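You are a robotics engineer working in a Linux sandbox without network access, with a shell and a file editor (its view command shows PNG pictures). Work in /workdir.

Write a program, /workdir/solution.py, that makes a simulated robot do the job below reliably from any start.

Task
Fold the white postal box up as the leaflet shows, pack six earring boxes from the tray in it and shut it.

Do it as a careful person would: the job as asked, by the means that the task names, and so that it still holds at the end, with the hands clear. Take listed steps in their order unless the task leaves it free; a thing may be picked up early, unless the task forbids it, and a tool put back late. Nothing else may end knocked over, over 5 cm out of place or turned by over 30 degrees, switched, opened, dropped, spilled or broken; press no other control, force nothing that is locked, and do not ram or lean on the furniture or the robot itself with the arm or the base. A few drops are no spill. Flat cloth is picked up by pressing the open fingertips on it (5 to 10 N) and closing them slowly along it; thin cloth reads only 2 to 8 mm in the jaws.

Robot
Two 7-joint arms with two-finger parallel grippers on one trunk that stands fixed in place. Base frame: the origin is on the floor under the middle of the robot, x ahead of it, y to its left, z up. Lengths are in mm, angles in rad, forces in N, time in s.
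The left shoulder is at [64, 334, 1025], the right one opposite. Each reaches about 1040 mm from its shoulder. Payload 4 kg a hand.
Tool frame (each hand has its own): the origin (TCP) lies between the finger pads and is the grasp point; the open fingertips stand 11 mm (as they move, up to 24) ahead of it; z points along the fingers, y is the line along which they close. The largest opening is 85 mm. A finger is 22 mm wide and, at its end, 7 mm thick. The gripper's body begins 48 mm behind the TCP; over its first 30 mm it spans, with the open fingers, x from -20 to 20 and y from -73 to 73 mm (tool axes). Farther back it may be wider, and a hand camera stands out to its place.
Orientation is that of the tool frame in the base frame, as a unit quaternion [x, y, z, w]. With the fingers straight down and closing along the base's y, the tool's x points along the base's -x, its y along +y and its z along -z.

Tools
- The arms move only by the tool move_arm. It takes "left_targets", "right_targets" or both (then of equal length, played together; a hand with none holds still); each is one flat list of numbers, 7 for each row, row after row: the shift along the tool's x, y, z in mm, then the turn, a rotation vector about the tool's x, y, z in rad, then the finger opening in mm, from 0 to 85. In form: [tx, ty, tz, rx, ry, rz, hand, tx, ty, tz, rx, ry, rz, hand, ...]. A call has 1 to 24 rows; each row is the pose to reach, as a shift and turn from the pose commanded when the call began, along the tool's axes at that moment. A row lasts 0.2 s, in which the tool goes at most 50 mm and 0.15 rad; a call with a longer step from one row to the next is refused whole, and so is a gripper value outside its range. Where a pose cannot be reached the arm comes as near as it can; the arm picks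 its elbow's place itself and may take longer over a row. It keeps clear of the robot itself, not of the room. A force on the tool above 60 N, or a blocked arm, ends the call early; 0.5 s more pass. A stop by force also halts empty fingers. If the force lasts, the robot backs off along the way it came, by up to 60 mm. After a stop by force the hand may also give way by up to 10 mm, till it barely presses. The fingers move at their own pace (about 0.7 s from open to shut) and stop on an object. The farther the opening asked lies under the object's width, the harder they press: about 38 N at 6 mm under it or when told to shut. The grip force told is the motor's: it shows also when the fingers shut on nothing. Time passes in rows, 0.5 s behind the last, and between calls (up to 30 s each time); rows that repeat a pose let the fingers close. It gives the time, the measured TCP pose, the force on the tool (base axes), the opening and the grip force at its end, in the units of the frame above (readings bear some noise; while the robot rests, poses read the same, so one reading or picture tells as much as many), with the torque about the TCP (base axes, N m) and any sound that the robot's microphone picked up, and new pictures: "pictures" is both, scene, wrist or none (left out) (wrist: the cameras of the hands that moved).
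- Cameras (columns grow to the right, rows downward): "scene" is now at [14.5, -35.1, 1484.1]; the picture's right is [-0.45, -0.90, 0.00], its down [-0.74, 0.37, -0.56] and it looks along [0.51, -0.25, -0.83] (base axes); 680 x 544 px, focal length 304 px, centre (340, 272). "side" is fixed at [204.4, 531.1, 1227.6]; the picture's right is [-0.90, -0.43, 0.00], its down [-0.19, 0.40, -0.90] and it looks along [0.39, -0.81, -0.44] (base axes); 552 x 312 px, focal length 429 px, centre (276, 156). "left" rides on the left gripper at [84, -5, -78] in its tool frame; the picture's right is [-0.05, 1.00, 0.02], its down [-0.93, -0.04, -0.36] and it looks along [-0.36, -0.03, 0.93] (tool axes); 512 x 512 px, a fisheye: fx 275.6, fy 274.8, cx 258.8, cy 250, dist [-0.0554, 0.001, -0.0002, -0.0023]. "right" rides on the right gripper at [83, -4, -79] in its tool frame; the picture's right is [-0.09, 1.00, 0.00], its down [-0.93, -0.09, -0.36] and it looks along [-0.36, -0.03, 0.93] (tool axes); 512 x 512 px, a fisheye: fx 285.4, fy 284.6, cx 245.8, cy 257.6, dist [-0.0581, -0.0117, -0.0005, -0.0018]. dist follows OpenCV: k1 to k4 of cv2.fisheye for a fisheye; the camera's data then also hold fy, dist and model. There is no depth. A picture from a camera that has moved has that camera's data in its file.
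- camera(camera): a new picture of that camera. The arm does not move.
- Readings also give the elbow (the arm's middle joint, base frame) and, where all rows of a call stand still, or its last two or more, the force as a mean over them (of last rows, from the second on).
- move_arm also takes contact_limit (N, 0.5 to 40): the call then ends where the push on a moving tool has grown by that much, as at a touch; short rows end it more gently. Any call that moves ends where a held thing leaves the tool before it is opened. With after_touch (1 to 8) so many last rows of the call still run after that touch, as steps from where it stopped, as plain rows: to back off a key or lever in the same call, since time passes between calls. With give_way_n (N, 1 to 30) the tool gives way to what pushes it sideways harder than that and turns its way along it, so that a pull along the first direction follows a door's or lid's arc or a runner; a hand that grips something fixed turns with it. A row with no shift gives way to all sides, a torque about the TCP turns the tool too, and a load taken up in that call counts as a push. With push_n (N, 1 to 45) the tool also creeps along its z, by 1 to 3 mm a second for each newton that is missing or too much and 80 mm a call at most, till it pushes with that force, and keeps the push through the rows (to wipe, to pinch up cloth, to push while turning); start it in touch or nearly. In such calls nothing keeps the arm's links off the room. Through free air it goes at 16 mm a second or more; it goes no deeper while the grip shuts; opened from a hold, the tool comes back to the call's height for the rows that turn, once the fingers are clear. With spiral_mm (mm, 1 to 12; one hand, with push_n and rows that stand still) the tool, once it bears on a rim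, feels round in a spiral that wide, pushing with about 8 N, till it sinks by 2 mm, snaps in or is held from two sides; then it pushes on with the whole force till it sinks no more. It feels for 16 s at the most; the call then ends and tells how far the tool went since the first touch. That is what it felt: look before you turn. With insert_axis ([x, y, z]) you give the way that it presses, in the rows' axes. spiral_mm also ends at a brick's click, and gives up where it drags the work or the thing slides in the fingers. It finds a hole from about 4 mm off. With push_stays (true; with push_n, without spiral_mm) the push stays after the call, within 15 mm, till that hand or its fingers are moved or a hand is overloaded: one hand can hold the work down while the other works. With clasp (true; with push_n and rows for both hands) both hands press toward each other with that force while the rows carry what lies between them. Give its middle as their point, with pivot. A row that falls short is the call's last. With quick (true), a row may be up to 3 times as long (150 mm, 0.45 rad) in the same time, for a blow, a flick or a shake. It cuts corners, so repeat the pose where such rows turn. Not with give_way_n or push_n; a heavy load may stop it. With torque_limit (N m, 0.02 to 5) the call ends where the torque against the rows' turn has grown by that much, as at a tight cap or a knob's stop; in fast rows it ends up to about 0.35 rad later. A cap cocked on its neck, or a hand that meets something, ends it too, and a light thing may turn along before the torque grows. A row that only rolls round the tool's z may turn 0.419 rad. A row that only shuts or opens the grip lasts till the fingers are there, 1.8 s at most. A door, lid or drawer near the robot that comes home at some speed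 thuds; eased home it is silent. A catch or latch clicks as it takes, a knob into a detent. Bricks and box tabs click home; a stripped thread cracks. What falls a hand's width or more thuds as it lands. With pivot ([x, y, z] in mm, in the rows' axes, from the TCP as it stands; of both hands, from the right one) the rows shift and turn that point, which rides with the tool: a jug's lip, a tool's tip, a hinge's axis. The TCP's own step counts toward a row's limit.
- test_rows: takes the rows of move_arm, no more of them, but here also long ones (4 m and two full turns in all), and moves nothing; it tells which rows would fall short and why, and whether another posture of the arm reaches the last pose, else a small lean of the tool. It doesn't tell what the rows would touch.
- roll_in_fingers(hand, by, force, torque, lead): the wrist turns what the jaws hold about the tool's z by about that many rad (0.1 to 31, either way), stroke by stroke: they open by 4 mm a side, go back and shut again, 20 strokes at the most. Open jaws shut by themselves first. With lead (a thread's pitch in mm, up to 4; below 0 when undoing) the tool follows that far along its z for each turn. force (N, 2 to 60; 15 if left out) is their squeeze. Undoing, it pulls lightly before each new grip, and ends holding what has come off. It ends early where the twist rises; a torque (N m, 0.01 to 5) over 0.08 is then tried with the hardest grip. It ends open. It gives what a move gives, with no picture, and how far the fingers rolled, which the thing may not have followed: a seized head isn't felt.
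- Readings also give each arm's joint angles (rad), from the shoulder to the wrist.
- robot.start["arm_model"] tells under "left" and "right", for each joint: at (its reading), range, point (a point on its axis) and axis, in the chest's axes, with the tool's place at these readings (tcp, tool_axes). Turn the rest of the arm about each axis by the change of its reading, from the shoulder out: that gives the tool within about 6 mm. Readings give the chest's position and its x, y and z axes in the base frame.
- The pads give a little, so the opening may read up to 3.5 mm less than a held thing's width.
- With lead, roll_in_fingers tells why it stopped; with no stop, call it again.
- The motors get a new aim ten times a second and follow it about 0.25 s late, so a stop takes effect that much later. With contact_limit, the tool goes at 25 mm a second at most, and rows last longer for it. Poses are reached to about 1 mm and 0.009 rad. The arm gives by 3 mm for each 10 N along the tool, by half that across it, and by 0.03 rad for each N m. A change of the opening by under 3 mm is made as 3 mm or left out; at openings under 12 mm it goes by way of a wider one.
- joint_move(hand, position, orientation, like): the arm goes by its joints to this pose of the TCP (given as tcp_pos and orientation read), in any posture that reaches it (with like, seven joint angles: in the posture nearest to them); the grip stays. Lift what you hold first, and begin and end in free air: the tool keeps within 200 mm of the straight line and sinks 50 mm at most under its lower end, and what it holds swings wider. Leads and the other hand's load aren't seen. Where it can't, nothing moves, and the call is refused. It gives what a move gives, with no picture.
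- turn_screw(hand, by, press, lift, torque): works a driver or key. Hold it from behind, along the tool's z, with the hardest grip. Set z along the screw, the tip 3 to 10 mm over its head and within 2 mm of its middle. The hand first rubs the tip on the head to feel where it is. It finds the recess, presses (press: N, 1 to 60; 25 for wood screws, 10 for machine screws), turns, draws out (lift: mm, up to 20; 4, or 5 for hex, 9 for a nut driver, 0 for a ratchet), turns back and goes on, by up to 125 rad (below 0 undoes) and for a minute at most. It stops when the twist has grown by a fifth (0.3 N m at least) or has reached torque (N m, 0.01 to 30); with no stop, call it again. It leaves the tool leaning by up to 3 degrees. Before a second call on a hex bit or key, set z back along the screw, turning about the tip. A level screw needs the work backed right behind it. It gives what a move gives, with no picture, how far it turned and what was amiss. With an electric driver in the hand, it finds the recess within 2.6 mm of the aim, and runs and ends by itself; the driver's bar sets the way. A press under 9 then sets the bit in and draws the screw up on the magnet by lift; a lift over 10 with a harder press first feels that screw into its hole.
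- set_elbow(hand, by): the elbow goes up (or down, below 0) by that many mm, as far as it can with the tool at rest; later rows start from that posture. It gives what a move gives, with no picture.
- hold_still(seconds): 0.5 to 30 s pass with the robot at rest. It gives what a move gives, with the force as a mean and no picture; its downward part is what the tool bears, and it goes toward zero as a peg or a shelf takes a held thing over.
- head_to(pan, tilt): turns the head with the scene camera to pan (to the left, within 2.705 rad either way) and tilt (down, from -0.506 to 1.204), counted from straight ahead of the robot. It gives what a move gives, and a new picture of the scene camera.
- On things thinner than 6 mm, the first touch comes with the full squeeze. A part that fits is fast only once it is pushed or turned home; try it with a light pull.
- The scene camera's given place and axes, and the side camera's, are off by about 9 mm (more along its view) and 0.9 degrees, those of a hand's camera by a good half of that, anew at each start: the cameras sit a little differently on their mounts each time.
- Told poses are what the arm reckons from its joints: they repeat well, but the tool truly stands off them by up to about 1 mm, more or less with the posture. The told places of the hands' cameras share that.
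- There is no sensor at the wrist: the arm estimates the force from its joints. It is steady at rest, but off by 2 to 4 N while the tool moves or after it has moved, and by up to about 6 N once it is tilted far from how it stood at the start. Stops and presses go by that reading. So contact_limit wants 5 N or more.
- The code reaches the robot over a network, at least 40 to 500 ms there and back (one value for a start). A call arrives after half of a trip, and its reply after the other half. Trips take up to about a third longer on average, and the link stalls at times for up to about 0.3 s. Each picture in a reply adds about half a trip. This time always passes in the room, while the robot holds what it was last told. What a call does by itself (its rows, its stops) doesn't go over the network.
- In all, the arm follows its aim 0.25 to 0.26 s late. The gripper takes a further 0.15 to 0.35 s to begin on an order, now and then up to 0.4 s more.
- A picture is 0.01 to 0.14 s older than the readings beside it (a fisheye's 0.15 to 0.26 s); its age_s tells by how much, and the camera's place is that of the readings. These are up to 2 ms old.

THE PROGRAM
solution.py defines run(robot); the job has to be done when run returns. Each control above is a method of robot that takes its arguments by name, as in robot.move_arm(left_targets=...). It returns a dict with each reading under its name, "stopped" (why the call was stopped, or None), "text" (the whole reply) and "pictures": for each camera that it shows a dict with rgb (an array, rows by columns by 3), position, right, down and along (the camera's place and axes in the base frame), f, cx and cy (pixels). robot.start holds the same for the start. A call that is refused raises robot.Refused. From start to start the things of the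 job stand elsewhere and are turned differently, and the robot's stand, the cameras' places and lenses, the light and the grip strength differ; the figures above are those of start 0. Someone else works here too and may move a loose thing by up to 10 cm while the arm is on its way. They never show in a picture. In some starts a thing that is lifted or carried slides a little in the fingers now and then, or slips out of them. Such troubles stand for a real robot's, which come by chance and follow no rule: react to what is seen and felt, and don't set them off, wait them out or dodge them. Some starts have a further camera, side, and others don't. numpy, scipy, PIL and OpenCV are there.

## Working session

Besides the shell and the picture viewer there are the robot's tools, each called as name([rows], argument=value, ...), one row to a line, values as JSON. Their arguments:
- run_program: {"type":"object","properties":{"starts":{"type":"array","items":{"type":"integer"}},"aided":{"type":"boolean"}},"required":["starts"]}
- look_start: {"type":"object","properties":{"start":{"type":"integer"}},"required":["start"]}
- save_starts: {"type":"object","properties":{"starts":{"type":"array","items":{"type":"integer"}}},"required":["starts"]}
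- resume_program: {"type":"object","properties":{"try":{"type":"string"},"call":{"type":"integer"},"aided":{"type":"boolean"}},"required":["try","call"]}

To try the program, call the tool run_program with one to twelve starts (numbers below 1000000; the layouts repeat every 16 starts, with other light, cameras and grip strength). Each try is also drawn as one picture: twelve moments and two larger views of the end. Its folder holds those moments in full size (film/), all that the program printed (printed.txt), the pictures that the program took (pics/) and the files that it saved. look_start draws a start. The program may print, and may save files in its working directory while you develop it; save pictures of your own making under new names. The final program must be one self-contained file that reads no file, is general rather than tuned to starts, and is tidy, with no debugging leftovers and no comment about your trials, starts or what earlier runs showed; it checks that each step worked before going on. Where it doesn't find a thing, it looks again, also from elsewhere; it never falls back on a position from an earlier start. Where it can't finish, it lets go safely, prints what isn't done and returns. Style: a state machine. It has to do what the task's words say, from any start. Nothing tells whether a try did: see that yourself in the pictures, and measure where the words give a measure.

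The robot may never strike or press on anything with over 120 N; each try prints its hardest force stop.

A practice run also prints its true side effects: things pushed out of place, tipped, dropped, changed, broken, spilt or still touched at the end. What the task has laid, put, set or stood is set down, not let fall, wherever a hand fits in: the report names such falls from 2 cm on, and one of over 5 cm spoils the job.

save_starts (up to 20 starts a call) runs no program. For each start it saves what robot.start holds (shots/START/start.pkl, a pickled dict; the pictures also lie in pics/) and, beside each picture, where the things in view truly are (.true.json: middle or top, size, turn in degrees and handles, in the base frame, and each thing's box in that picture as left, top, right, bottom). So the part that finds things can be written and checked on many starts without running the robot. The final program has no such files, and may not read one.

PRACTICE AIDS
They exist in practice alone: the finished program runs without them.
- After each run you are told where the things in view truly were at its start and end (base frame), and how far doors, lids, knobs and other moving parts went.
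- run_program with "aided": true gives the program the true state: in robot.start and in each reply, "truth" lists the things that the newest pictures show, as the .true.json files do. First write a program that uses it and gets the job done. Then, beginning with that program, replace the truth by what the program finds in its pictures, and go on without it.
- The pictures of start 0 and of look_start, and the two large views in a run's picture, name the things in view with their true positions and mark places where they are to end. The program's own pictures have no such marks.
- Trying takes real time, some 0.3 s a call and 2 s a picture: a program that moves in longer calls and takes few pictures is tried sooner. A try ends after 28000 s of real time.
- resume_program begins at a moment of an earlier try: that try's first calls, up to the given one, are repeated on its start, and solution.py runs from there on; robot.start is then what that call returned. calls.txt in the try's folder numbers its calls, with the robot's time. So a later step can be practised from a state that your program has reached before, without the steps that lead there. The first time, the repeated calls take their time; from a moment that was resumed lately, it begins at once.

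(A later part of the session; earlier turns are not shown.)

```bash
cd /workdir/dev && wc -l p*.py d_wrap.py lib2.py && cat p0_head.py p1_model.py p2_vision.py
```

```text
   50 p0_head.py
  129 p1_model.py
  187 p2_vision.py
   92 p3_search.py
  183 p4_arms.py
  382 p5_job.py
   74 d_wrap.py
  339 lib2.py
 1436 total
"""Fold a postal box from its flat blank, pack six earring boxes in it and shut it.

Lengths are in mm, angles in degrees and forces in N.
"""
import dataclasses
import math

import cv2
import numpy as np
from scipy import ndimage, optimize
from scipy.spatial.transform import Rotation

HANDS = ('left', 'right')
OTHER = {'left': 'right', 'right': 'left'}
SIGN = {'left': 1, 'right': -1}
X, Y, Z = np.eye(3)


class Trouble(Exception):
    """A step has not worked."""


def sin(angle):
    return math.sin(math.radians(angle))


def cos(angle):
    return math.cos(math.radians(angle))


def toward(angle):
    return np.array([cos(angle), sin(angle)])


def bearing(v):
    return math.degrees(math.atan2(v[1], v[0]))


def wrap(angle, half=180.):
    return (angle + half) % (2 * half) - half


def unit(v):
    return np.asarray(v, float) / np.linalg.norm(v)


def turn(axis, angle):
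    return Rotation.from_rotvec(np.radians(angle) * np.asarray(axis, float)).as_matrix()


# ---------------------------------------------------------------- the box
# Box axes: u from the floor's middle toward the lid, v to the left, w up from the table.

CARD = 3.0


def mirrored(half):
    return half + [(u, -v) for u, v in reversed(half)]


def blank_panels():
    """name: (parent, point on the crease, crease axis, outline on the flat blank)."""
    panels = {
        'floor': (None, None, None, mirrored([(-69, 91.5), (69, 91.5)])),
        'front': ('floor', (-69, 0), Y, mirrored([(-106, 92.7), (-69, 92.7)])),
        'top': ('front', (-106, 0), Y, mirrored([(-112, 88.5), (-106, 88.5)])),
        'inner': ('top', (-112, 0), Y, mirrored([(-148.2, 33.5), (-150, 35), (-150, 65.5), (-148.2, 67),
                                                 (-148.2, 86), (-112, 88.5)])),
        'back': ('floor', (69, 0), -Y, mirrored([(69, 92.7), (106, 92.7)])),
        'lid': ('back', (106, 0), -Y, mirrored([(106, 88), (235, 88)])),
        'tuck': ('lid', (235, 0), -Y, mirrored([(235, 82), (264, 71.3)])),
    }
    for hand, s in zip(HANDS, (1, -1)):
        def sided(points):
            return [(u, s * v) for u, v in points[::s]]
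        panels[hand + ' side'] = ('floor', (0, s * 91.5), s * X,
                                  sided([(-66, 91.5), (-66, 128.5), (66, 128.5), (66, 91.5)]))
        panels[hand + ' front ear'] = (hand + ' side', (-66, 0), Y,
                                       sided([(-113, 94.8), (-113, 117), (-92, 127), (-66, 127), (-66, 94.8)]))
        panels[hand + ' back ear'] = (hand + ' side', (66, 0), -Y,
                                      sided([(66, 94.8), (66, 127), (90, 127), (110, 117), (110, 94.8)]))
        panels[hand + ' wing'] = ('lid', (0, s * 88), s * X,
                                  sided([(113, 88), (114, 95), (122, 105), (144, 116.7), (217, 116.7), (228, 88)]))
    return {k: (p, c, a, np.array(o, float)) for k, (p, c, a, o) in panels.items()}


PANELS = blank_panels()
SLOTS = [np.array([(-65.3, s * 32), (-65.3, s * 68.5), (-61.2, s * 68.5), (-61.2, s * 32)][::-s], float) for s in (1, -1)]


def within(outline, points):
    """Which of the 2-D points lie inside the outline."""
    a, b = outline, np.roll(outline, -1, 0)
    x, y = points[..., 0, None], points[..., 1, None]
    cross = (a[:, 1] > y) != (b[:, 1] > y)
    at = a[:, 0] + (y - a[:, 1]) * (b[:, 0] - a[:, 0]) / np.where(a[:, 1] == b[:, 1], 1, b[:, 1] - a[:, 1])
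    return (cross & (x < at)).sum(-1) % 2 == 1


def outline_samples(spacing=4.):
    """Points along each panel's cut edges and creases: name -> (points, outward normals, is a cut edge)."""
    samples = {}
    for name, (_, _, _, outline) in PANELS.items():
        points, normals = [], []
        for ring in [outline] + (SLOTS if name == 'floor' else []):
            for a, b in zip(ring, np.roll(ring, -1, 0)):
                length = np.linalg.norm(b - a)
                if length > 6:
                    along = (b - a) / length
                    for t in np.linspace(3, length - 3, max(1, round((length - 6) / spacing) + 1)):
                        points.append(a + t * along)
                        normals.append([-along[1], along[0]])
        points, normals = np.array(points), np.array(normals)
        joined = np.zeros(len(points), bool)
        for other, (_, _, _, ring) in PANELS.items():
            if other != name:
                joined |= within(ring, points + 0.5 * normals)
        samples[name] = points, normals, ~joined
    return samples


SAMPLES = outline_samples()


class Box:
    """Where the box is (x, y, z of the table, yaw of u, tip over the back crease) and how far each crease is folded."""

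    def __init__(self, **values):
        self.values = dict.fromkeys(['x', 'y', 'z', 'yaw', 'tip'] + list(PANELS)[1:], 0.)
        self.values.update(values)

    def __getitem__(self, name):
        return self.values[name]

    def changed(self, changes):
        return Box(**{**self.values, **changes})

    def at(self, u, v, w=0.):
        return np.array([self['x'], self['y'], self['z']]) + turn(Z, self['yaw']) @ [u, v, w]

    def local(self, point):
        return turn(Z, -self['yaw']) @ (np.asarray(point) - self.at(0, 0))

    def frames(self):
        """name -> (R, t), which take a point of the flat blank's middle plane to the base frame."""
        frames = {}
        for name, (parent, crease, axis, _) in PANELS.items():
            if parent is None:
                (R, t), crease, axis, angle = (turn(Z, self['yaw']), self.at(0, 0, CARD / 2)), (69, 0), Y, self['tip']
            else:
                (R, t), angle = frames[parent], self[name]
            fold, pivot = turn(axis, angle), np.array([*crease, 0.])
            frames[name] = R @ fold, t + R @ (pivot - fold @ pivot)
        return frames

    def point(self, name, u, v, off=0.):
        R, t = self.frames()[name]
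        return R @ [u, v, off] + t

    def footprint(self):
        """Points (u, v) under the cut edges."""
        frames = self.changed({'x': 0, 'y': 0, 'yaw': 0}).frames()
        return np.vstack([points[cut][::4] @ frames[name][0][:2, :2].T + frames[name][1][:2]
                          for name, (points, _, cut) in SAMPLES.items()])

    def hits(self, eye, points, skip=None):
        """For each point, the share of the way from the eye to it at which the ray first meets card."""
        first = np.full(len(points), np.inf)
        for name, (R, t) in self.frames().items():
            if name == skip:
                continue
            e, p = (eye - t) @ R, (points - t) @ R
            for face in (-CARD / 2, CARD / 2):
                share = (face - e[2]) / np.where(p[:, 2] == e[2], 1e-9, p[:, 2] - e[2])
                met = (share > 0) & within(PANELS[name][3], e[:2] + share[:, None] * (p[:, :2] - e[:2]))
                first = np.where(met, np.minimum(first, share), first)
        return first


# ---------------------------------------------------------------- seeing

CELL = 4.
GRID = np.stack(np.meshgrid(np.arange(-100, 1100, CELL), np.arange(-760, 760, CELL), indexing='ij'), -1)


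def cells(points):
    return (np.asarray(points)[..., :2] - GRID[0, 0]) / CELL


class View:
    """One picture with its camera. mount is the camera's own error: a shift (mm) and a turn (degrees)."""

    def __init__(self, picture, name, mount=None, hands=()):
        self.name, self.data, self.hands = name, picture, hands
        self.rgb = np.asarray(picture['rgb'], np.float32)
        self.told = np.array(picture['position'], float)
        self.axes = Rotation.from_matrix(np.array([picture['right'], picture['down'], picture['along']]).T).as_matrix()
        self.remount(np.zeros(6) if mount is None else mount)
        smooth = cv2.GaussianBlur(self.rgb, (0, 0), 0.7)
        self.light = smooth.min(2)

    def remount(self, mount):
        self.mount = np.array(mount, float)
        self.eye = self.told + self.axes @ self.mount[:3]
        self.R = self.axes @ turn(self.mount[3:], 1.)

    def project(self, points):
        d, c = (np.asarray(points, float) - self.eye) @ self.R, self.data
        r = np.hypot(d[..., 0], d[..., 1]) + 1e-9
        angle = np.arctan2(r, d[..., 2])
        if 'dist' in c:
            bent = angle * np.polyval(list(c['dist'])[::-1] + [1.], angle ** 2)
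        else:
            bent = np.tan(np.minimum(angle, 1.3))
        bent = np.where(angle > 1.25, 9., bent) / r
        return np.stack([c['cx'] + c['f'] * bent * d[..., 0], c['cy'] + c.get('fy', c['f']) * bent * d[..., 1]], -1)

    def covers(self, pixels, margin=6):
        h, w = self.light.shape
        inside = (pixels > margin).all(-1) & (pixels < (w - margin, h - margin)).all(-1)
        if 'dist' in self.data:
            inside &= np.linalg.norm(pixels - (self.data['cx'], self.data['cy']), axis=-1) < 1.0 * self.data['f'] - margin
        return inside

    def unhidden(self, points):
        """Which points no hand or arm hides."""
        clear = np.ones(points.shape[:-1], bool)
        way = points - self.eye
        for middle, R, half in self.hands:
            e, d = (self.eye - middle) @ R, way @ R
            d = np.where(np.abs(d) < 1e-9, 1e-9, d)
            a, b = (-half - e) / d, (half - e) / d
            enter, leave = np.minimum(a, b).max(-1), np.maximum(a, b).min(-1)
            clear &= ~((enter < leave) & (enter > 0) & (enter < 1))
        return clear

    def sample(self, image, pixels):
        pixels = pixels.astype(np.float32)
        return cv2.remap(image, pixels[..., 0], pixels[..., 1], cv2.INTER_LINEAR, borderMode=cv2.BORDER_REPLICATE)

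    def from_above(self, z, grid=GRID):
        """The colours of the level z at the grid's points, and which of these the camera sees."""
        points = np.dstack([grid, np.full(grid.shape[:2], z)])
        pixels = self.project(points)
        return self.sample(self.rgb, pixels), self.covers(pixels) & self.unhidden(points)


def hand_solids(tcp, R, gap, elbow=None):
    """Boxes (middle, axes, half sizes) that enclose a hand and, given its elbow, its arm."""
    tip = finger_reach(gap)
    parts = [((0, 0, -110), (42, 48, 62)), ((0, 0, -70), (22, 76, 30))]
    for s in (1, -1):
        parts += [((0, s * (gap / 2 + 7), tip - 20), (13, 9, 22)),
                  ((0, s * (gap / 2 + 16), tip - 52), (22, 28, 20))]
    if elbow is not None:
        parts += [((65, 0, -105), (50, 52, 38)), ((0, 0, -260), (55, 55, 110))]
    solids = [(tcp + R @ middle, R, np.array(half, float)) for middle, half in parts]
    if elbow is not None:
        wrist = tcp - 310 * R[:, 2]
        along = unit(np.array(elbow) - wrist)
        across = unit(np.cross(along, [0.1, 0.2, 1.]))
        solids.append(((wrist + elbow) / 2, np.array([across, np.cross(along, across), along]).T, np.array([60, 60, 220.])))
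    return solids


def finger_reach(gap):
    """How far the finger ends stand ahead of the TCP."""
    return math.sqrt(57.5 ** 2 - (gap / 2 - 5.5) ** 2) - 33.


def visible_edges(box, view, panels):
    """Outline points that the view should show with the table or a dark cut edge beyond them."""
    found = []
    frames = box.frames()
    for name in panels:
        R, t = frames[name]
        points, normals, cut = SAMPLES[name]
        facing = (view.eye - t) @ R[:, 2]
        flat = np.c_[points, np.full(len(points), math.copysign(CARD / 2, facing))]
        P, N = flat @ R.T + t, np.c_[normals, np.zeros(len(points))] @ R.T
        sight = (view.eye - P) / np.linalg.norm(view.eye - P, axis=1, keepdims=True)
        edge_shows = cut & ((sight * N).sum(1) > 0.45)
        out = N - edge_shows[:, None] * np.sign(facing) * R[:, 2]
        pixels = view.project(P)
        before, beyond = box.hits(view.eye, P - 2.5 * out), box.hits(view.eye, P + 2.5 * N, skip=name)
        good = view.covers(pixels) & view.unhidden(P - 3 * out) & view.unhidden(P + 3 * out)
        good &= (before > 0.99) & np.isfinite(before)
        good &= np.where(edge_shows, beyond > 0.99, np.isinf(beyond) & (np.abs(sight @ R[:, 2]) > 0.25))
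        along = view.project(P + np.cross(R[:, 2], N)) - pixels
        across = along[:, ::-1] * (1, -1) / (np.linalg.norm(along, axis=1, keepdims=True) + 1e-9)
        across *= np.sign(((view.project(P + out) - pixels) * across).sum(1, keepdims=True))
        if good.any():
            found.append((name, flat[good], pixels[good], across[good]))
    return found


def find_edges(view, pixels, across, span):
    """Where, within span pixels across the expected edge, white card ends; and whether it does."""
    steps = np.arange(-span - 3, span + 3.01, 0.5)
    light = view.sample(view.light, pixels[:, None] + steps[None, :, None] * across[:, None])
    fall = (light[:, :-4] - light[:, 4:])[:, 3:-3]
    steps = steps[5:-5]
    best = np.argmax(fall[:, 1:-1] * (1 - 0.4 * (steps[1:-1] / span) ** 2), 1) + 1
    rows = np.arange(len(best))
    a, b, c = fall[rows, best - 1], fall[rows, best], fall[rows, best + 1]
    shift = steps[best] + 0.25 * (a - c) / np.minimum(a - 2 * b + c, -1e-6)
    real = (b >= a) & (b >= c) & (b > 8) & (b > 0.1 * light[rows, best + 2])
    return pixels + np.where(real, shift, 0)[:, None] * across, real


def fit_box(box, views, free, panels=None, spans=(8, 4, 2.5), remount=False):
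    """Move the free values (name: how far they may be off) till the outline lies on the pictures' edges.

    Gives the box and the share of its expected outline that was found. With remount the cameras' mounts move too.
    """
    names = list(free)
    cameras = sorted({view.name for view in views}) if remount else []
    loose = np.array([free[n] for n in names] + [5, 5, 5, 0.6, 0.6, 0.6] * len(cameras), float)
    prior = np.array([box[n] for n in names] + [0.] * 6 * len(cameras))
    x = np.r_[prior[:len(names)], [v for c in cameras for v in next(w for w in views if w.name == c).mount]]

    def apply(x):
        for view in views if remount else ():
            at = len(names) + 6 * cameras.index(view.name)
            view.remount(x[at:at + 6])
        return box.changed(dict(zip(names, x)))

    def misses(x):
        frames = apply(x).frames()
        return np.concatenate([((view.project(flat @ frames[name][0].T + frames[name][1]) - seen) * across).sum(1)
                               for view, name, flat, seen, across in matches])

    for span in spans:
        matches, expected, now = [], 0, apply(x)
        for view in views:
            for name, flat, pixels, across in visible_edges(now, view, panels or PANELS):
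                seen, real = find_edges(view, pixels, across, span)
                matches.append((view, name, flat[real], seen[real], across[real]))
                expected += len(real)
        if sum(len(m[2]) for m in matches) < 8:
            return box, 0.
        for step in range(4):
            miss = misses(x)
            if step % 2 == 0:
                slope = np.array([(misses(x + 0.01 * e) - miss) / 0.01 for e in np.eye(len(x))]).T
            weight = 1 / (1 + (miss / (span / 4)) ** 2) ** 2
            x = x - np.linalg.solve(slope.T @ (weight[:, None] * slope) + np.diag(4 / loose ** 2),
                                    slope.T @ (weight * miss) + 4 * (x - prior) / loose ** 2)
    miss = misses(x)
    fit_box.debug = matches, miss  # dev
    return apply(x), float((np.abs(miss) < 1.5).sum() / expected)



def scan_crease(box, views, name, angles):
    """Gives the box with that crease at the angle at which the outline matches best."""
    def score(guess):
        return sum((2 * find_edges(view, pixels, across, 3)[1] - 1).sum()
                   for view in views for _, _, pixels, across in visible_edges(guess, view, moving))

    moving = [name]
    for panel, (parent, *_) in PANELS.items():
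        if parent in moving:
            moving.append(panel)
    return max([box] + [box.changed({name: angle}) for angle in angles], key=score)
```

```bash
cd /workdir/dev && cat p3_search.py p4_arms.py
```

```text
def silhouette(box, eye):
    """The cells of the table that the box hides from the eye."""
    mask = np.zeros(GRID.shape[:2], np.uint8)
    for name, (R, t) in box.frames().items():
        corners = PANELS[name][3] @ R[:, :2].T + t
        cast = eye + (corners - eye) * ((eye[2] - box['z']) / (eye[2] - corners[:, 2:]))
        cv2.fillPoly(mask, [np.round(16 * cells(cast)[:, ::-1]).astype(np.int32)], 1, shift=4)
    return mask > 0


def slopes(image, blur):
    return np.dstack(np.gradient(cv2.GaussianBlur(image.astype(np.float32), (0, 0), blur)))


def search_box(box, view, yaws):
    """Look all over the table for the box's outline at these turns; gives the box there and how well it matches."""
    rgb, seen = view.from_above(box['z'])
    edges = slopes(np.log(rgb.min(2) + 10), 1.2) * seen[..., None]
    edges /= np.linalg.norm(edges, axis=2, keepdims=True) + 0.04
    best, found = -1., box
    for yaw in yaws:
        shape = slopes(silhouette(box.changed({'yaw': yaw}), view.eye), 1.)
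        left, top, width, height = cv2.boundingRect(shape.any(2).astype(np.uint8))
        match = cv2.matchTemplate(edges, shape[top:top + height, left:left + width], cv2.TM_CCORR)
        _, score, _, (column, row) = cv2.minMaxLoc(match / np.linalg.norm(shape, axis=2).sum())
        if score > best:
            best = score
            found = box.changed({'x': box['x'] + CELL * (row - top), 'y': box['y'] + CELL * (column - left), 'yaw': yaw})
    return found, best



HANDY = (450, -50, 90)
OVERHANG = -1000


class Table:
    """The table's front edge, and how far each spot is from the things that stand on it."""

    def __init__(self, view, box):
        rgb, seen = view.from_above(box['z'])
        red, green, blue = np.log(cv2.GaussianBlur(rgb, (0, 0), 0.7) + 8).transpose(2, 0, 1)
        colour = np.dstack([red - green, blue - green, 0.3 * green])
        from_box = CELL * ndimage.distance_transform_edt(~silhouette(box, view.eye))
        around = seen & (from_box > 10) & (from_box < 60)
        bare = around & (np.linalg.norm(colour - np.median(colour[around], 0), axis=2) < 0.08)
        x, y = ((GRID - box.at(0, 0)[:2]) / 300).transpose(2, 0, 1)
        terms = np.dstack([np.ones_like(x), x, y, x * x, x * y, y * y])
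        for reach in (120, 240, 400):
            A = terms[bare]
            shading = terms @ np.linalg.solve(A.T @ A + np.diag([0, 5, 5, 50, 50, 50]), A.T @ colour[bare])
            bare = (np.linalg.norm(colour - shading, axis=2) < 0.085) & (from_box < reach)
            bare = ndimage.binary_propagation(around & bare, mask=ndimage.binary_opening(bare, iterations=2))
        columns = np.flatnonzero(bare.sum(0) > 25)
        front = GRID[bare[:, columns].argmax(0), columns]
        lines = [np.polyfit((a[1], b[1]), (a[0], b[0]), 1) for a in front[::4] for b in front[::4] if b[1] - a[1] > 100]
        if not lines:
            raise Trouble('the table is not in sight')
        self.edge = max(lines, key=lambda line: (np.abs(np.polyval(line, front[:, 1]) - front[:, 0]) < 6).sum())
        things = ndimage.binary_opening(~bare & (from_box > 9) & (self.inland(GRID) > 15), np.ones((3, 3)))
        self.space = CELL * (ndimage.distance_transform_edt(~things) - ndimage.distance_transform_edt(things))

    def inland(self, points):
        return points[..., 0] - np.polyval(self.edge, points[..., 1])

    def room(self, points):
        return ndimage.map_coordinates(self.space, np.moveaxis(cells(points), -1, 0), order=1, mode='nearest')

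    def crowding(self, places, spots):
        """For each place (x, y, yaw) of the box, how much its spots (u, v, room, way to the edge) lack."""
        places, spots = np.asarray(places, float)[..., None, :], np.asarray(spots, float)
        at = (places[..., 0] + 1j * places[..., 1]
              + (spots[:, 0] + 1j * spots[:, 1]) * np.exp(1j * np.radians(places[..., 2])))
        points = np.stack([at.real, at.imag], -1)
        return np.maximum(0, np.maximum(spots[:, 2] - self.room(points), spots[:, 3] - self.inland(points)))

    def best_place(self, spots):
        """Where the box has room and lies handy: before the robot, with its lid to the left."""
        places = np.mgrid[400:600:5, -220:140:5, 65:116:5].reshape(3, -1).T
        costs = np.concatenate([(self.crowding(part, spots) ** 2).sum(1) for part in np.array_split(places, 20)])
        return places[np.argmin(costs + (((places - HANDY) / (8, 20, 1.5)) ** 2).sum(1))]

    def way(self, start, goal, spots, steps=16):
        """Places along which the box can slide from start to goal clear of everything."""
        def strain(middle):
            places = np.vstack([start, middle.reshape(-1, 3), goal])
            passed = np.vstack([places[1:-1], (places[1:] + places[:-1]) / 2])
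            return np.r_[(np.diff(places, axis=0) * (1, 1, 3)).ravel(), self.crowding(passed, spots).ravel()]

        middle = optimize.least_squares(strain, np.linspace(start, goal, steps + 1)[1:-1].ravel(), max_nfev=40).x
        return np.vstack([start, middle.reshape(-1, 3), goal])

# ---------------------------------------------------------------- the arms
# A hand's pose is [x, y, z, azimuth, lean x, lean y, gap]: the point midway between the finger ends, the way
# that the hand's camera stands out, how far the hand leans toward x and y, and the opening.


def attitude(azimuth, lean_x, lean_y):
    return turn([-lean_y, lean_x, 0], 1.) @ turn(Z, azimuth) @ np.diag([1., -1., -1.])


def tool_frame(pose):
    R = attitude(*pose[3:6])
    return pose[:3] - R[:, 2] * finger_reach(pose[6]), R


def changed(pose, **values):
    pose = np.array(pose, float)
    for name, value in values.items():
        pose[{'z': 2, 'azimuth': 3, 'lean': slice(4, 6), 'gap': 6}[name]] = value
    return pose


class Arms:
    def __init__(self, robot):
        self.robot, self.reply, self.clicks = robot, robot.start, 0
        self.shoulder, self.aim = {}, {}
        for hand in HANDS:
            joint = np.array(robot.start['arm_model'][hand]['point'][1]) @ np.array(self.reply['chest axes'])
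            self.shoulder[hand] = joint + self.reply['chest position']
            roll = SIGN[hand] * math.degrees(self.reply[hand + '_joint angles'][6])
            azimuth = self.outward(hand, self.reply[hand + '_tcp_pos']) - roll
            self.aim[hand] = changed(np.zeros(7), azimuth=azimuth, gap=np.clip(self.gap(hand), 0, 85))
            self.aim[hand] = self.measured(hand)

    def outward(self, hand, point):
        """The azimuth in the middle of the wrist's range."""
        return bearing(np.asarray(point)[:2] - self.shoulder[hand][:2])

    def azimuth(self, hand, point, wanted):
        middle = self.outward(hand, point)
        return middle + wrap(wanted - middle)

    def strain(self, hand, pose):
        """How far the pose lies beyond what the arm reaches with ease."""
        wrist = pose[:3] - 330 * attitude(*pose[3:6])[:, 2]
        distance = np.linalg.norm(wrist - self.shoulder[hand])
        return max(0, abs(pose[3] - self.outward(hand, pose)) - 150) + max(0, distance - 680, 290 - distance)

    def gap(self, hand):
        return self.reply[hand + '_finger_gap']

    def force(self, hand):
        return np.array(self.reply[hand + '_ft_force'], float)

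    def tool(self, hand):
        return np.array(self.reply[hand + '_tcp_pos']), Rotation.from_quat(self.reply[hand + '_orientation']).as_matrix()

    def measured(self, hand):
        (tcp, R), (azimuth, gap) = self.tool(hand), self.aim[hand][[3, 6]]
        lean = math.degrees(math.atan2(np.hypot(*R[:2, 2]), -R[2, 2])) * toward(bearing(-R[:, 2]))
        azimuth += wrap(bearing(turn([lean[1], -lean[0], 0], 1.) @ R[:, 0]) - azimuth)
        return np.r_[tcp + R[:, 2] * finger_reach(gap), azimuth, lean, gap]

    def give(self, hand):
        """How far the hand is held off its aim; the arm is springy, so this shows even a light push."""
        return (self.measured(hand) - self.aim[hand])[:3]

    def take(self, reply):
        self.reply = {**self.reply, **reply}
        self.clicks += sum(line.count('click') for line in reply['text'].split('\n') if line.startswith('heard'))

    def wait(self, seconds):
        self.take(self.robot.hold_still(seconds=seconds))

    def play(self, rows, **options):
        """One call of move_arm through these poses; tells why it stopped, if it did."""
        for hand, poses in rows.items():
            origin, axes = tool_frame(self.aim[hand])
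            options[hand + '_targets'] = [
                float(value) for pose, (tcp, R) in zip(poses, map(tool_frame, poses))
                for value in (*(tcp - origin) @ axes, *Rotation.from_matrix(axes.T @ R).as_rotvec(), pose[6])]
        self.take(self.robot.move_arm(pictures='none', **options))
        for hand, poses in rows.items():
            self.aim[hand] = poses[-1]
            if self.reply['stopped'] or 'push_n' in options or np.linalg.norm(self.give(hand)) > 15:
                self.aim[hand] = self.measured(hand)
        return self.reply['stopped']

    def together(self, ways, step=45., swing=8., **options):
        """Move the hands through their poses, by step mm and swing degrees a row at most."""
        ways = {hand: np.vstack([self.aim[hand], way]) for hand, way in ways.items()}
        legs = {hand: np.diff(way, axis=0) for hand, way in ways.items()}
        counts = 1
        for leg in legs.values():
            turned = np.linalg.norm(leg[:, 3:6], axis=1)
            shifted = np.linalg.norm(leg[:, :3], axis=1) + 0.45 * turned + 0.2 * np.abs(leg[:, 6])
            counts = np.maximum(counts, np.ceil(np.maximum(shifted / step, turned / swing)).astype(int))
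        rows = {hand: [way[i] + legs[hand][i] * (k + 1) / n for i, n in enumerate(counts) for k in range(n)]
                for hand, way in ways.items()}
        done = 0
        while done < counts.sum():
            part = {hand: poses[done:done + 24] for hand, poses in rows.items()}
            stopped = self.play(part, **options)
            if not stopped:
                done += 24
            elif 'left the tool' in stopped:  # also told when card that a finger pushes slides off it
                behind = sum(np.linalg.norm(np.array(part[hand])[:, :6] - self.aim[hand][:6], axis=1) for hand in part)
                done += 1 + int(np.argmin(behind))
            elif 'contact_limit' in options:
                return True
            else:
                raise Trouble(stopped)
        return False

    def move(self, hand, way, **options):
        return self.together({hand: way}, **options)

    def shift(self, hand, by, **options):
        return self.move(hand, self.aim[hand] + np.r_[by, 0, 0, 0, 0], **options)

    def grip(self, hand, gap):
        self.move(hand, [changed(self.aim[hand], gap=gap)] * 4)

    def glide(self, ways):
        """A move in free air, after which the hands are where they are aimed."""
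        for _ in range(2):
            self.together(ways)
            self.aim.update({hand: self.measured(hand) for hand in ways})
            ends = {hand: np.atleast_2d(way)[-1] for hand, way in ways.items()}
            ways = {hand: end for hand, end in ends.items() if np.linalg.norm(self.aim[hand] - end) > 15}
            if not ways:
                return
        raise Trouble('a hand does not get to its place')

    def rise(self, hand, z):
        if self.aim[hand][2] < z - 5:
            self.glide({hand: changed(self.aim[hand], z=z)})

    def over(self, hand, pose, z):
        """Go up to the height z, then across to above the pose; the wrist turns well away from the other hand."""
        here, there = (changed(p, z=max(z, p[2])) for p in (self.aim[hand], pose))
        way = [here, there]
        if abs(here[3] - there[3]) > 30:
            s = SIGN[hand]
            clear = s * self.aim[OTHER[hand]][1] + 250
            way[1:1] = [np.r_[max(p[0], 430), s * clear, p[2:]] for p in (here, there) if s * p[1] < clear]
        self.glide({hand: way})

    def aside(self, *hands, z):
        """Go up to the height z, then out of the way."""
        ways = {hand: [changed(self.aim[hand], z=max(z, self.aim[hand][2])),
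                       np.r_[self.shoulder[hand] + (350, 50 * SIGN[hand], 0), 60 * SIGN[hand], 0, 0, 85]] for hand in hands}
        ways = {hand: way for hand, way in ways.items() if np.linalg.norm(way[1] - self.aim[hand]) > 20}
        if ways:
            self.glide(ways)

    def settle(self, hand, pose, **options):
        """Go exactly to a pose that should be free."""
        self.move(hand, pose, **options)
        miss = np.linalg.norm(self.measured(hand)[:3] - pose[:3])
        if miss > 4:
            raise Trouble(f'something is in the way of the {hand} hand')
        if miss > 0.7:
            self.aim[hand] = self.measured(hand)
            self.move(hand, pose)

    def press(self, hand, force=40):
        """Press on what is just below, without pushing it sideways, and keep pressing."""
        free = self.force(hand)
        if not self.shift(hand, -20 * Z, contact_limit=6):
            raise Trouble('there is nothing to hold down')
        self.move(hand, [self.aim[hand]] * 5, push_n=force, push_stays=True)
        eased = self.aim[hand] + np.r_[(self.force(hand) - free)[:2] / 1.8, np.zeros(5)]
        self.move(hand, [eased] * 5, push_n=force, push_stays=True)

    def touch_down(self, hand, lowest):
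        """Lower the hand till it meets something, and give the height of that."""
        while self.move(hand, changed(self.aim[hand], z=lowest), contact_limit=6):
            self.shift(hand, -3 * Z)
            if self.give(hand)[2] > 1.5:
                return self.measured(hand)[2]
        raise Trouble('the hand meets nothing where the box was seen')
```

```bash
cd /workdir/dev && cat p5_job.py
```

```text
# ---------------------------------------------------------------- the job

PLACE = {'x': 20, 'y': 20, 'yaw': 5}
MIDDLE = 57.  # u of the blank's middle
TRAVEL = 160.  # height at which the hands pass over everything


@dataclasses.dataclass
class Flap:
    """A part of the blank that one hand folds up from the table."""
    name: str
    crease: tuple  # the point of its crease at which the hand works
    out: float  # the way in which it lies from there
    length: float
    gap: float  # the opening of the hand
    bite: float  # how far the hand is aimed into its cut edge

    def spots(self):
        """Where the fingers and the hand's camera need room."""
        return [(*(self.crease + (self.length + d) * toward(self.out) + k * toward(self.out + 90)), 20, edge)
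                for d, width, edge in ((6, 30, 10), (28, 30, OVERHANG), (70, 45, OVERHANG), (125, 45, OVERHANG))
                for k in (-width, 0, width)]

    def behind(self, angle, r, press=0., up=0.):
        """The point of its outer face at r from the crease, as (outward, up)."""
        return r * cos(angle) + CARD / 2 * sin(angle) - press, CARD / 2 * (1 - cos(angle)) + r * sin(angle) + up


SIDES = {side: Flap(side + ' side', (0, 91.5 * s), 90 * s, 37, 50, 10) for side, s in SIGN.items()}
WINGS = {side: Flap(side + ' wing', (180, 88 * s), 90 * s, 29, 40, 11) for side, s in SIGN.items()}
FRONT = Flap('front', (-69, 0), 180, 79.2, 40, 6.5)


def front_chain(front, top, inner, r, off):
    """The point of the inner wall at r from its crease and off its middle plane, as (outward, up)."""
    point, angle = np.array([0, CARD / 2]), 0
    for length, fold in ((37, front), (6, top), (r, inner)):
        angle += fold
        point = point + length * toward(angle)
    return point + off * toward(angle - 90)


class Job:
    def __init__(self, robot):
        self.robot, self.arms = robot, Arms(robot)
        self.box, self.table, self.mounts = None, None, {}
        self.first, self.attempt = None, 0

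    # ---- looking

    def view(self, camera):
        arms = self.arms
        arms.wait(0.5)
        arms.take(self.robot.camera(camera=camera))
        solids = [solid for hand in HANDS for solid in
                  hand_solids(*arms.tool(hand), arms.gap(hand), None if hand == camera else arms.reply[hand + '_elbow'])]
        return View(arms.reply['pictures'][camera], camera, self.mounts.get(camera), solids)

    def expect(self, changes):
        self.box = self.box.changed(changes)

    def confirm(self, hand, panels=None):
        """A last look from where the hand is, before it touches the box."""
        box, share = fit_box(self.box, [self.view(hand)], {'x': 3, 'y': 3, 'yaw': 1}, panels, spans=(10, 5, 2.5))
        moved = np.linalg.norm(box.at(0, 0) - self.box.at(0, 0))
        self.note('confirm', share=share, moved=moved)
        if share < 0.4 or moved > 8:
            raise Trouble('the box has moved')
        self.box = box

    def inspect(self, hand, creases):
        """Look down on the box: where it is, and at which of the given angles these creases are."""
        arms = self.arms
        self.rise(hand)
        self.aside(OTHER[hand])
        point = self.box.at(20, 0, 180) - 75 * X
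        arms.over(hand, np.r_[point, 0, 0, 0, 85], point[2])
        views = [self.view(hand)]
        box, _ = fit_box(self.box, views, PLACE, spans=(16, 8, 4))
        for name, angles in creases.items():
            box = scan_crease(box, views, name, angles)
        box, share = fit_box(box, views, {**PLACE, **dict.fromkeys(creases, 10)}, spans=(4, 2.5))
        if share < 0.5:
            raise Trouble('the box is not as expected')
        self.box = box
        self.note('inspect', share=share, angles={name: box[name] for name in creases})

    def require(self, name, least, most):
        if not least <= self.box[name] <= most:
            raise Trouble(f'the {name} stands at {self.box[name]:.0f} degrees')

    def map_table(self):
        self.aside(*HANDS)
        self.table = Table(self.view('scene'), self.box)

    # ---- moving about the box

    def pose(self, hand, point, azimuth, lean=(0, 0), gap=0., box=None):
        """A hand's pose from its values in the box's axes."""
        box = box or self.box
        at = box.at(*point)
        return np.r_[at, self.arms.azimuth(hand, at, azimuth + box['yaw']), turn(Z, box['yaw'])[:2, :2] @ lean, gap]

    def aside(self, *hands):
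        self.arms.aside(*hands, z=self.box['z'] + TRAVEL)

    def rise(self, hand, height=TRAVEL):
        self.arms.rise(hand, self.box['z'] + height)

    def reach(self, hand, pose, height=TRAVEL, look=False, panels=None):
        """Go to the pose from above."""
        self.arms.over(hand, pose, self.box['z'] + height)
        if look:
            point = self.box.local(pose[:3])
            self.arms.glide({hand: changed(pose, z=max(pose[2], self.box['z'] + 90))})
            self.confirm(hand, panels)
            pose = np.r_[self.box.at(*point), pose[3:]]
        self.arms.settle(hand, pose)

    def hold(self, hand, point, away):
        """Hold the card down at this point, with the hand leaning away from the work and toward its own side."""
        own = 90 * SIGN[hand] - self.box['yaw']
        self.reach(hand, self.pose(hand, (*point, 13), own, 20 * unit(0.4 * toward(away) + toward(own))), look=True)
        self.arms.press(hand)
        self.note('hold', hand)

    def pinch(self, hand, point, azimuth, thickness):
        """Take a wall between the fingers."""
        self.reach(hand, self.pose(hand, (*point, 12), azimuth, gap=34), look=True)
        self.arms.grip(hand, 0)
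        self.note('pinch', hand)
        if abs(self.arms.gap(hand) - thickness) > 0.7 * thickness:
            raise Trouble('the wall is not between the fingers')

    def slide(self, hand, point, azimuth, way):
        """Slide the box along these places by the wall that the hand holds."""
        boxes = [self.box.changed(dict(zip(PLACE, place))) for place in way]
        self.arms.move(hand, [self.pose(hand, (*point, 12.5), azimuth, box=box) for box in boxes], step=16, swing=5)
        self.box = boxes[-1]
        self.note('slid', hand)

    def plan(self, spots):
        """The way to a place where the box and these spots round it have room."""
        outline = [(u, v, 18, OVERHANG) for u, v in self.box.footprint()] + [(0, 0, 0, 100)]
        start = self.box['x'], self.box['y'], 90 + wrap(self.box['yaw'] - 90)
        return self.table.way(start, self.table.best_place(outline + spots), outline)

    # ---- folding

    def against(self, hand, flap, points):
        """Poses with the flanks of both fingers at these points (outward, up) from the flap's crease."""
        return [self.pose(hand, (*(flap.crease + (d + 11) * toward(flap.out)), w), flap.out, gap=flap.gap) for d, w in points]

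    def lift(self, hand, flap, panels=None):
        """Press against the flap's cut edge and take it up by friction to 60 degrees."""
        arms, length, bite = self.arms, flap.length, flap.bite
        if self.box[flap.name] > 25:
            self.reach(hand, self.against(hand, flap, [flap.behind(self.box[flap.name], length, -10, -10)])[0],
                       look=True, panels=panels)
            return
        self.reach(hand, self.against(hand, flap, [(length + 6, 7)])[0], look=True, panels=panels)
        arms.move(hand, self.against(hand, flap, [(length + 5, -2), (length - 5, -2)]), step=4)
        outward = toward(flap.out + self.box['yaw'])
        off = np.clip(arms.give(hand)[:2] @ outward - 5, -2, 2)
        self.note('edge', hand, off=off)
        self.expect({'x': self.box['x'] + off * outward[0], 'y': self.box['y'] + off * outward[1]})
        first = math.degrees(12 / length)
        loosen = [flap.behind(a, length, bite * cos(a), -0.6 * bite * sin(a)) for a in (first / 2, first, first, first / 2)]
        arms.move(hand, self.against(hand, flap, [(length - bite, -2)] * 2 + loosen + [(length + 4, 5)]), step=4)
        self.note('first', hand)
        arc = [flap.behind(a, length, np.interp(a, (10, 25), (bite, 0.7 * bite)) * cos(a), -4 * sin(a))
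               for a in (10, 20, 30, 45, 60)]
        arms.move(hand, self.against(hand, flap, [(length + 4, -1)] + [(length - bite, -1)] * 2 + arc), step=4 + length / 30)
        self.note('lift', hand)
        if arms.give(hand)[2] > 6:
            raise Trouble(f'the {flap.name} is jammed')

    def overfold(self, hand, flap, top):
        """Fold the lifted flap far over and keep it there, so that it springs back to upright."""
        r = 0.76 * flap.length
        way = [flap.behind(75, flap.length, 2, -7), flap.behind(90, r, 2)]
        way += [flap.behind(a, r - 5 * cos(a), 2 * sin(a), 1.5 * cos(a)) for a in np.linspace(105, top, 6)]
        self.arms.move(hand, self.against(hand, flap, way), step=5)
        self.note('top', hand)
        self.arms.wait(10)
        way = [flap.behind(a, r) for a in (140, 120, 100)] + [flap.behind(90, r, -22)]
        self.arms.move(hand, self.against(hand, flap, way), step=10)
        self.expect({flap.name: 0.58 * top})
        self.note('rest', hand)

    def side_strain(self, side, hand):
        flap = SIDES[side]
        pose = self.against(hand, flap, [(flap.length, 0)])[0]
        across = max(0, -SIGN[hand] * sin(pose[3]) - 0.2)
        return self.arms.strain(hand, pose) + 100 * across + abs(pose[3] - self.arms.outward(hand, pose)) / 100

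    def fold_side(self, side):
        flap = SIDES[side]
        hand = min(HANDS, key=lambda hand: self.side_strain(side, hand))
        self.note('side', side=side, hand=hand)
        self.aside(hand)
        apart = SIGN[hand] * sin(self.box['yaw'])
        flap = dataclasses.replace(flap, crease=(20 * apart, flap.crease[1]))
        self.hold(OTHER[hand], (-40 * apart, -40 * SIGN[side]), -flap.out)
        self.lift(hand, flap)
        self.overfold(hand, flap, 162 + 3 * self.attempt)
        ears = [side + ' front ear', side + ' back ear']
        self.expect(dict.fromkeys(ears, -20))
        self.inspect(hand, {flap.name: range(0, 111, 6), **dict.fromkeys(ears, range(-48, 13, 6))})
        self.require(flap.name, 82, 104)

    def fold_ear(self, hand, side, end):
        """Swing an ear far in with the shut fingers, then set its side upright again."""
        su, sv = (1 if end == 'back' else -1), SIGN[side]

        def behind(angle, r, clear=0.):
            normal = toward(90 - angle)
            u, v = (66, 91.5) + r * toward(-angle) + (CARD / 2 + clear) * normal + (11, 7) * np.tanh(4 * normal)
            return self.pose(hand, (su * u, sv * v, 14), 90 - 90 * su)

        name = f'{side} {end} ear'
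        start = min(self.box[name], 60) - 12
        self.reach(hand, behind(start, 36, 8), height=70)
        self.arms.move(hand, [behind(a, np.interp(a, (60, 110), (38, 26))) for a in np.linspace(start, 160, 20)], step=10)
        self.note('ear top', hand)
        self.arms.wait(10)
        self.arms.move(hand, [behind(a, 30, 3) for a in range(140, 50, -20)], step=20)
        self.expect({name: 94})
        self.note('ear rest', hand)

    def right_side(self, hand, side):
        """Push a side that has been drawn outward back in."""
        def outside(v):
            return self.pose(hand, (-40, SIGN[side] * (v + 7), 28), 180)

        self.reach(hand, outside(110), height=70)
        self.arms.move(hand, [outside(90)] * 2 + [outside(110)], step=5)
        self.note('nudged', hand)

    # ---- the states; each gives the name of the next

    def find_blank(self):
        arms = self.arms
        arms.aside(*HANDS, z=0)
        for pan, tilt in ((0, 0.98), (-0.5, 0.9), (0.5, 0.9)):
            self.robot.head_to(pan=pan, tilt=tilt)
            view = self.view('scene')
            guesses = [Box(x=500, z=arms.shoulder['left'][2] - drop) for drop in (240, 280, 320)]
            box, score = max((search_box(guess, view, range(0, 360, 4)) for guess in guesses), key=lambda found: found[1])
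            self.box, share = fit_box(box, [view], {**PLACE, 'z': 30}, spans=(5, 3, 2))
            self.note('found', score=score, share=share)
            if share > 0.6:
                return 'calibrate'
        raise Trouble('the blank is not in sight')

    def calibrate(self):
        arms, views = self.arms, []
        middle = self.box.at(MIDDLE, 0)
        for hand in HANDS:
            for azimuth, height in ((-150, 150), (-40, 210), (70, 150)):
                azimuth = arms.azimuth(hand, middle, SIGN[hand] * azimuth)
                arms.glide({hand: [np.r_[middle[:2] - 40 * toward(azimuth), middle[2] + height, azimuth, 0, 0, 85]] * 2})
                views.append(self.view(hand))
            arms.glide({hand: np.r_[middle + 50 * Z, azimuth, 0, 0, 0]})
            z = arms.touch_down(hand, middle[2] - 50) - CARD
            self.aside(hand)
        box, share = fit_box(self.box.changed({'z': z}), views, PLACE, spans=(24, 12, 6, 3, 2.5), remount=True)
        self.box = box
        scene = self.view('scene')
        fit_box(self.box, [scene], {}, spans=(10, 5, 2.5), remount=True)
        self.mounts = {view.name: view.mount for view in views + [scene]}
        self.note('calibrated', share=share)
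        return 'fold_first_side'

    def fold_first_side(self):
        self.map_table()
        place = [self.box[name] for name in PLACE]
        self.first = min(HANDS, key=lambda side: self.table.crowding(place, SIDES[side].spots()).max()
                         + min(self.side_strain(side, hand) for hand in HANDS) - self.box[side + ' side'])
        self.fold_side(self.first)
        return 'turn_blank'

    def turn_blank(self):
        self.map_table()
        way = self.plan(FRONT.spots()[:6] + SIDES[OTHER[self.first]].spots())
        point = SIDES[self.first].crease

        def strain(grip):
            poses = [self.pose(grip[0], (*point, 12), grip[1], box=self.box.changed(dict(zip(PLACE, place)))) for place in way]
            return sum(self.arms.strain(grip[0], pose) + abs(pose[3]) / 100 for pose in poses)

        hand, azimuth = min(((hand, azimuth) for hand in HANDS for azimuth in (0, 180)), key=strain)
        self.pinch(hand, point, azimuth, CARD)
        self.slide(hand, point, azimuth, way)
        self.arms.grip(hand, 34)
        self.inspect(hand, {self.first + ' side': ()})
        if np.linalg.norm(self.box.at(0, 0)[:2] - way[-1, :2]) > 10 or abs(self.box['yaw'] - way[-1, 2]) > 6:
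            raise Trouble('the blank has not come along')
        return 'fold_second_side'

    def fold_second_side(self):
        self.fold_side(OTHER[self.first])
        return 'fold_front_ears'

    def fold_front_ears(self):
        self.aside('right')
        self.hold('left', (50, 0), 0)
        for side in HANDS:
            if self.box[side + ' front ear'] < 80:
                self.fold_ear('right', side, 'front')
            self.right_side('right', side)
        self.inspect('right', {**{side + ' side': range(70, 105, 5) for side in HANDS},
                               **{side + ' front ear': range(-40, 111, 6) for side in HANDS}})
        for side in HANDS:
            self.require(side + ' side', 82, 104)
            self.require(side + ' front ear', 80, 120)
        return 'raise_front'

    def raise_front(self):
        self.aside('right')
        self.hold('left', (50, 0), 0)
        self.lift('right', FRONT)
        way = [(75, 78.5, 2, -10), (88, 62, 2), (88, 62, 2), (70, 78.5, 0, -20), (45, 78.5, -15, -10)]
        self.arms.move('right', self.against('right', FRONT, [FRONT.behind(*point) for point in way]), step=7)
        self.note('front', 'right')
        self.expect({'front': 42})
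        self.inspect('right', {'front': range(0, 70, 4), 'inner': range(0, 60, 6)})
        self.require('front', 28, 100)
        return 'roll_front'

    def roll_front(self):
        """One finger backs the front wall while the other draws the inner wall over the ears and down."""
        arms, hand = self.arms, 'right'

        def between(outer, inner):
            (d, w), span = np.mean([outer, inner], 0), np.subtract(outer, inner)
            return self.pose(hand, (-69 - d, 0, w), -90, (bearing(span), 0), np.linalg.norm(span))

        def rolled(front, top, inner, tilt, r=27, press=0, gap=None):
            point = front_chain(front, top, inner, r, CARD / 2 - press)
            if 180 - front - top - inner > tilt:
                point = point + 7 * toward(-tilt)
            return between(point + (gap or (2.5 - point[0]) / cos(tilt)) * toward(-tilt), point)

        self.aside(hand)
        self.hold('left', (50, 0), 0)
        self.reach(hand, rolled(self.box['front'], self.box['top'], self.box['inner'], 30, 36, -14, 38))
        way = [rolled(60, 6, 4, 30, 30, 0, 38), rolled(78, 10, 6, 30, gap=38), rolled(91, 14, 8, 30, gap=38),
               rolled(91, 40, 10, 30, 27, 2, 38), rolled(91, 65, 10, 25, 27, 2, 38), rolled(91, 90, 12, 20, 27, 2),
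               rolled(91, 91, 35, 15, 27, 2), rolled(91, 95, 50, 5, 30, 1)]
        way += [between((outer, 3), (inner, 3)) for outer, inner in ((2.5, -24.5), (2, -17), (2, -12), (1.5, -7.5))]
        arms.move(hand, np.repeat(way, 5, axis=0), step=5)
        arms.grip(hand, 0)
        self.note('rolled', hand)
        if not 7 < arms.gap(hand) < 14:
            raise Trouble('the inner wall has not come over')
        arms.grip(hand, 30)
        self.expect({'front': 90, 'top': 90, 'inner': 90, 'left front ear': 90, 'right front ear': 90})
        return 'lock_front'

    def lock_front(self):
        arms, hand = self.arms, 'right'
        self.rise('left')
        self.reach(hand, self.pose(hand, (-64, 0, 50), -90), height=80)
        arms.move(hand, self.pose(hand, (-64, 0, 29), -90), step=2)
        self.note('locked', hand, clicks=arms.clicks)
        self.inspect(hand, {'front': range(60, 100, 5)})
        self.require('front', 84, 96)
        return 'done'

    def note(self, *a, **k):
        pass

    def run(self, state='find_blank'):
        while state != 'done':
            self.note('STATE', name=state)
            state = getattr(self, state)()
        self.note('STATE', name=state)


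def run(robot):
    Job(robot).run()
```

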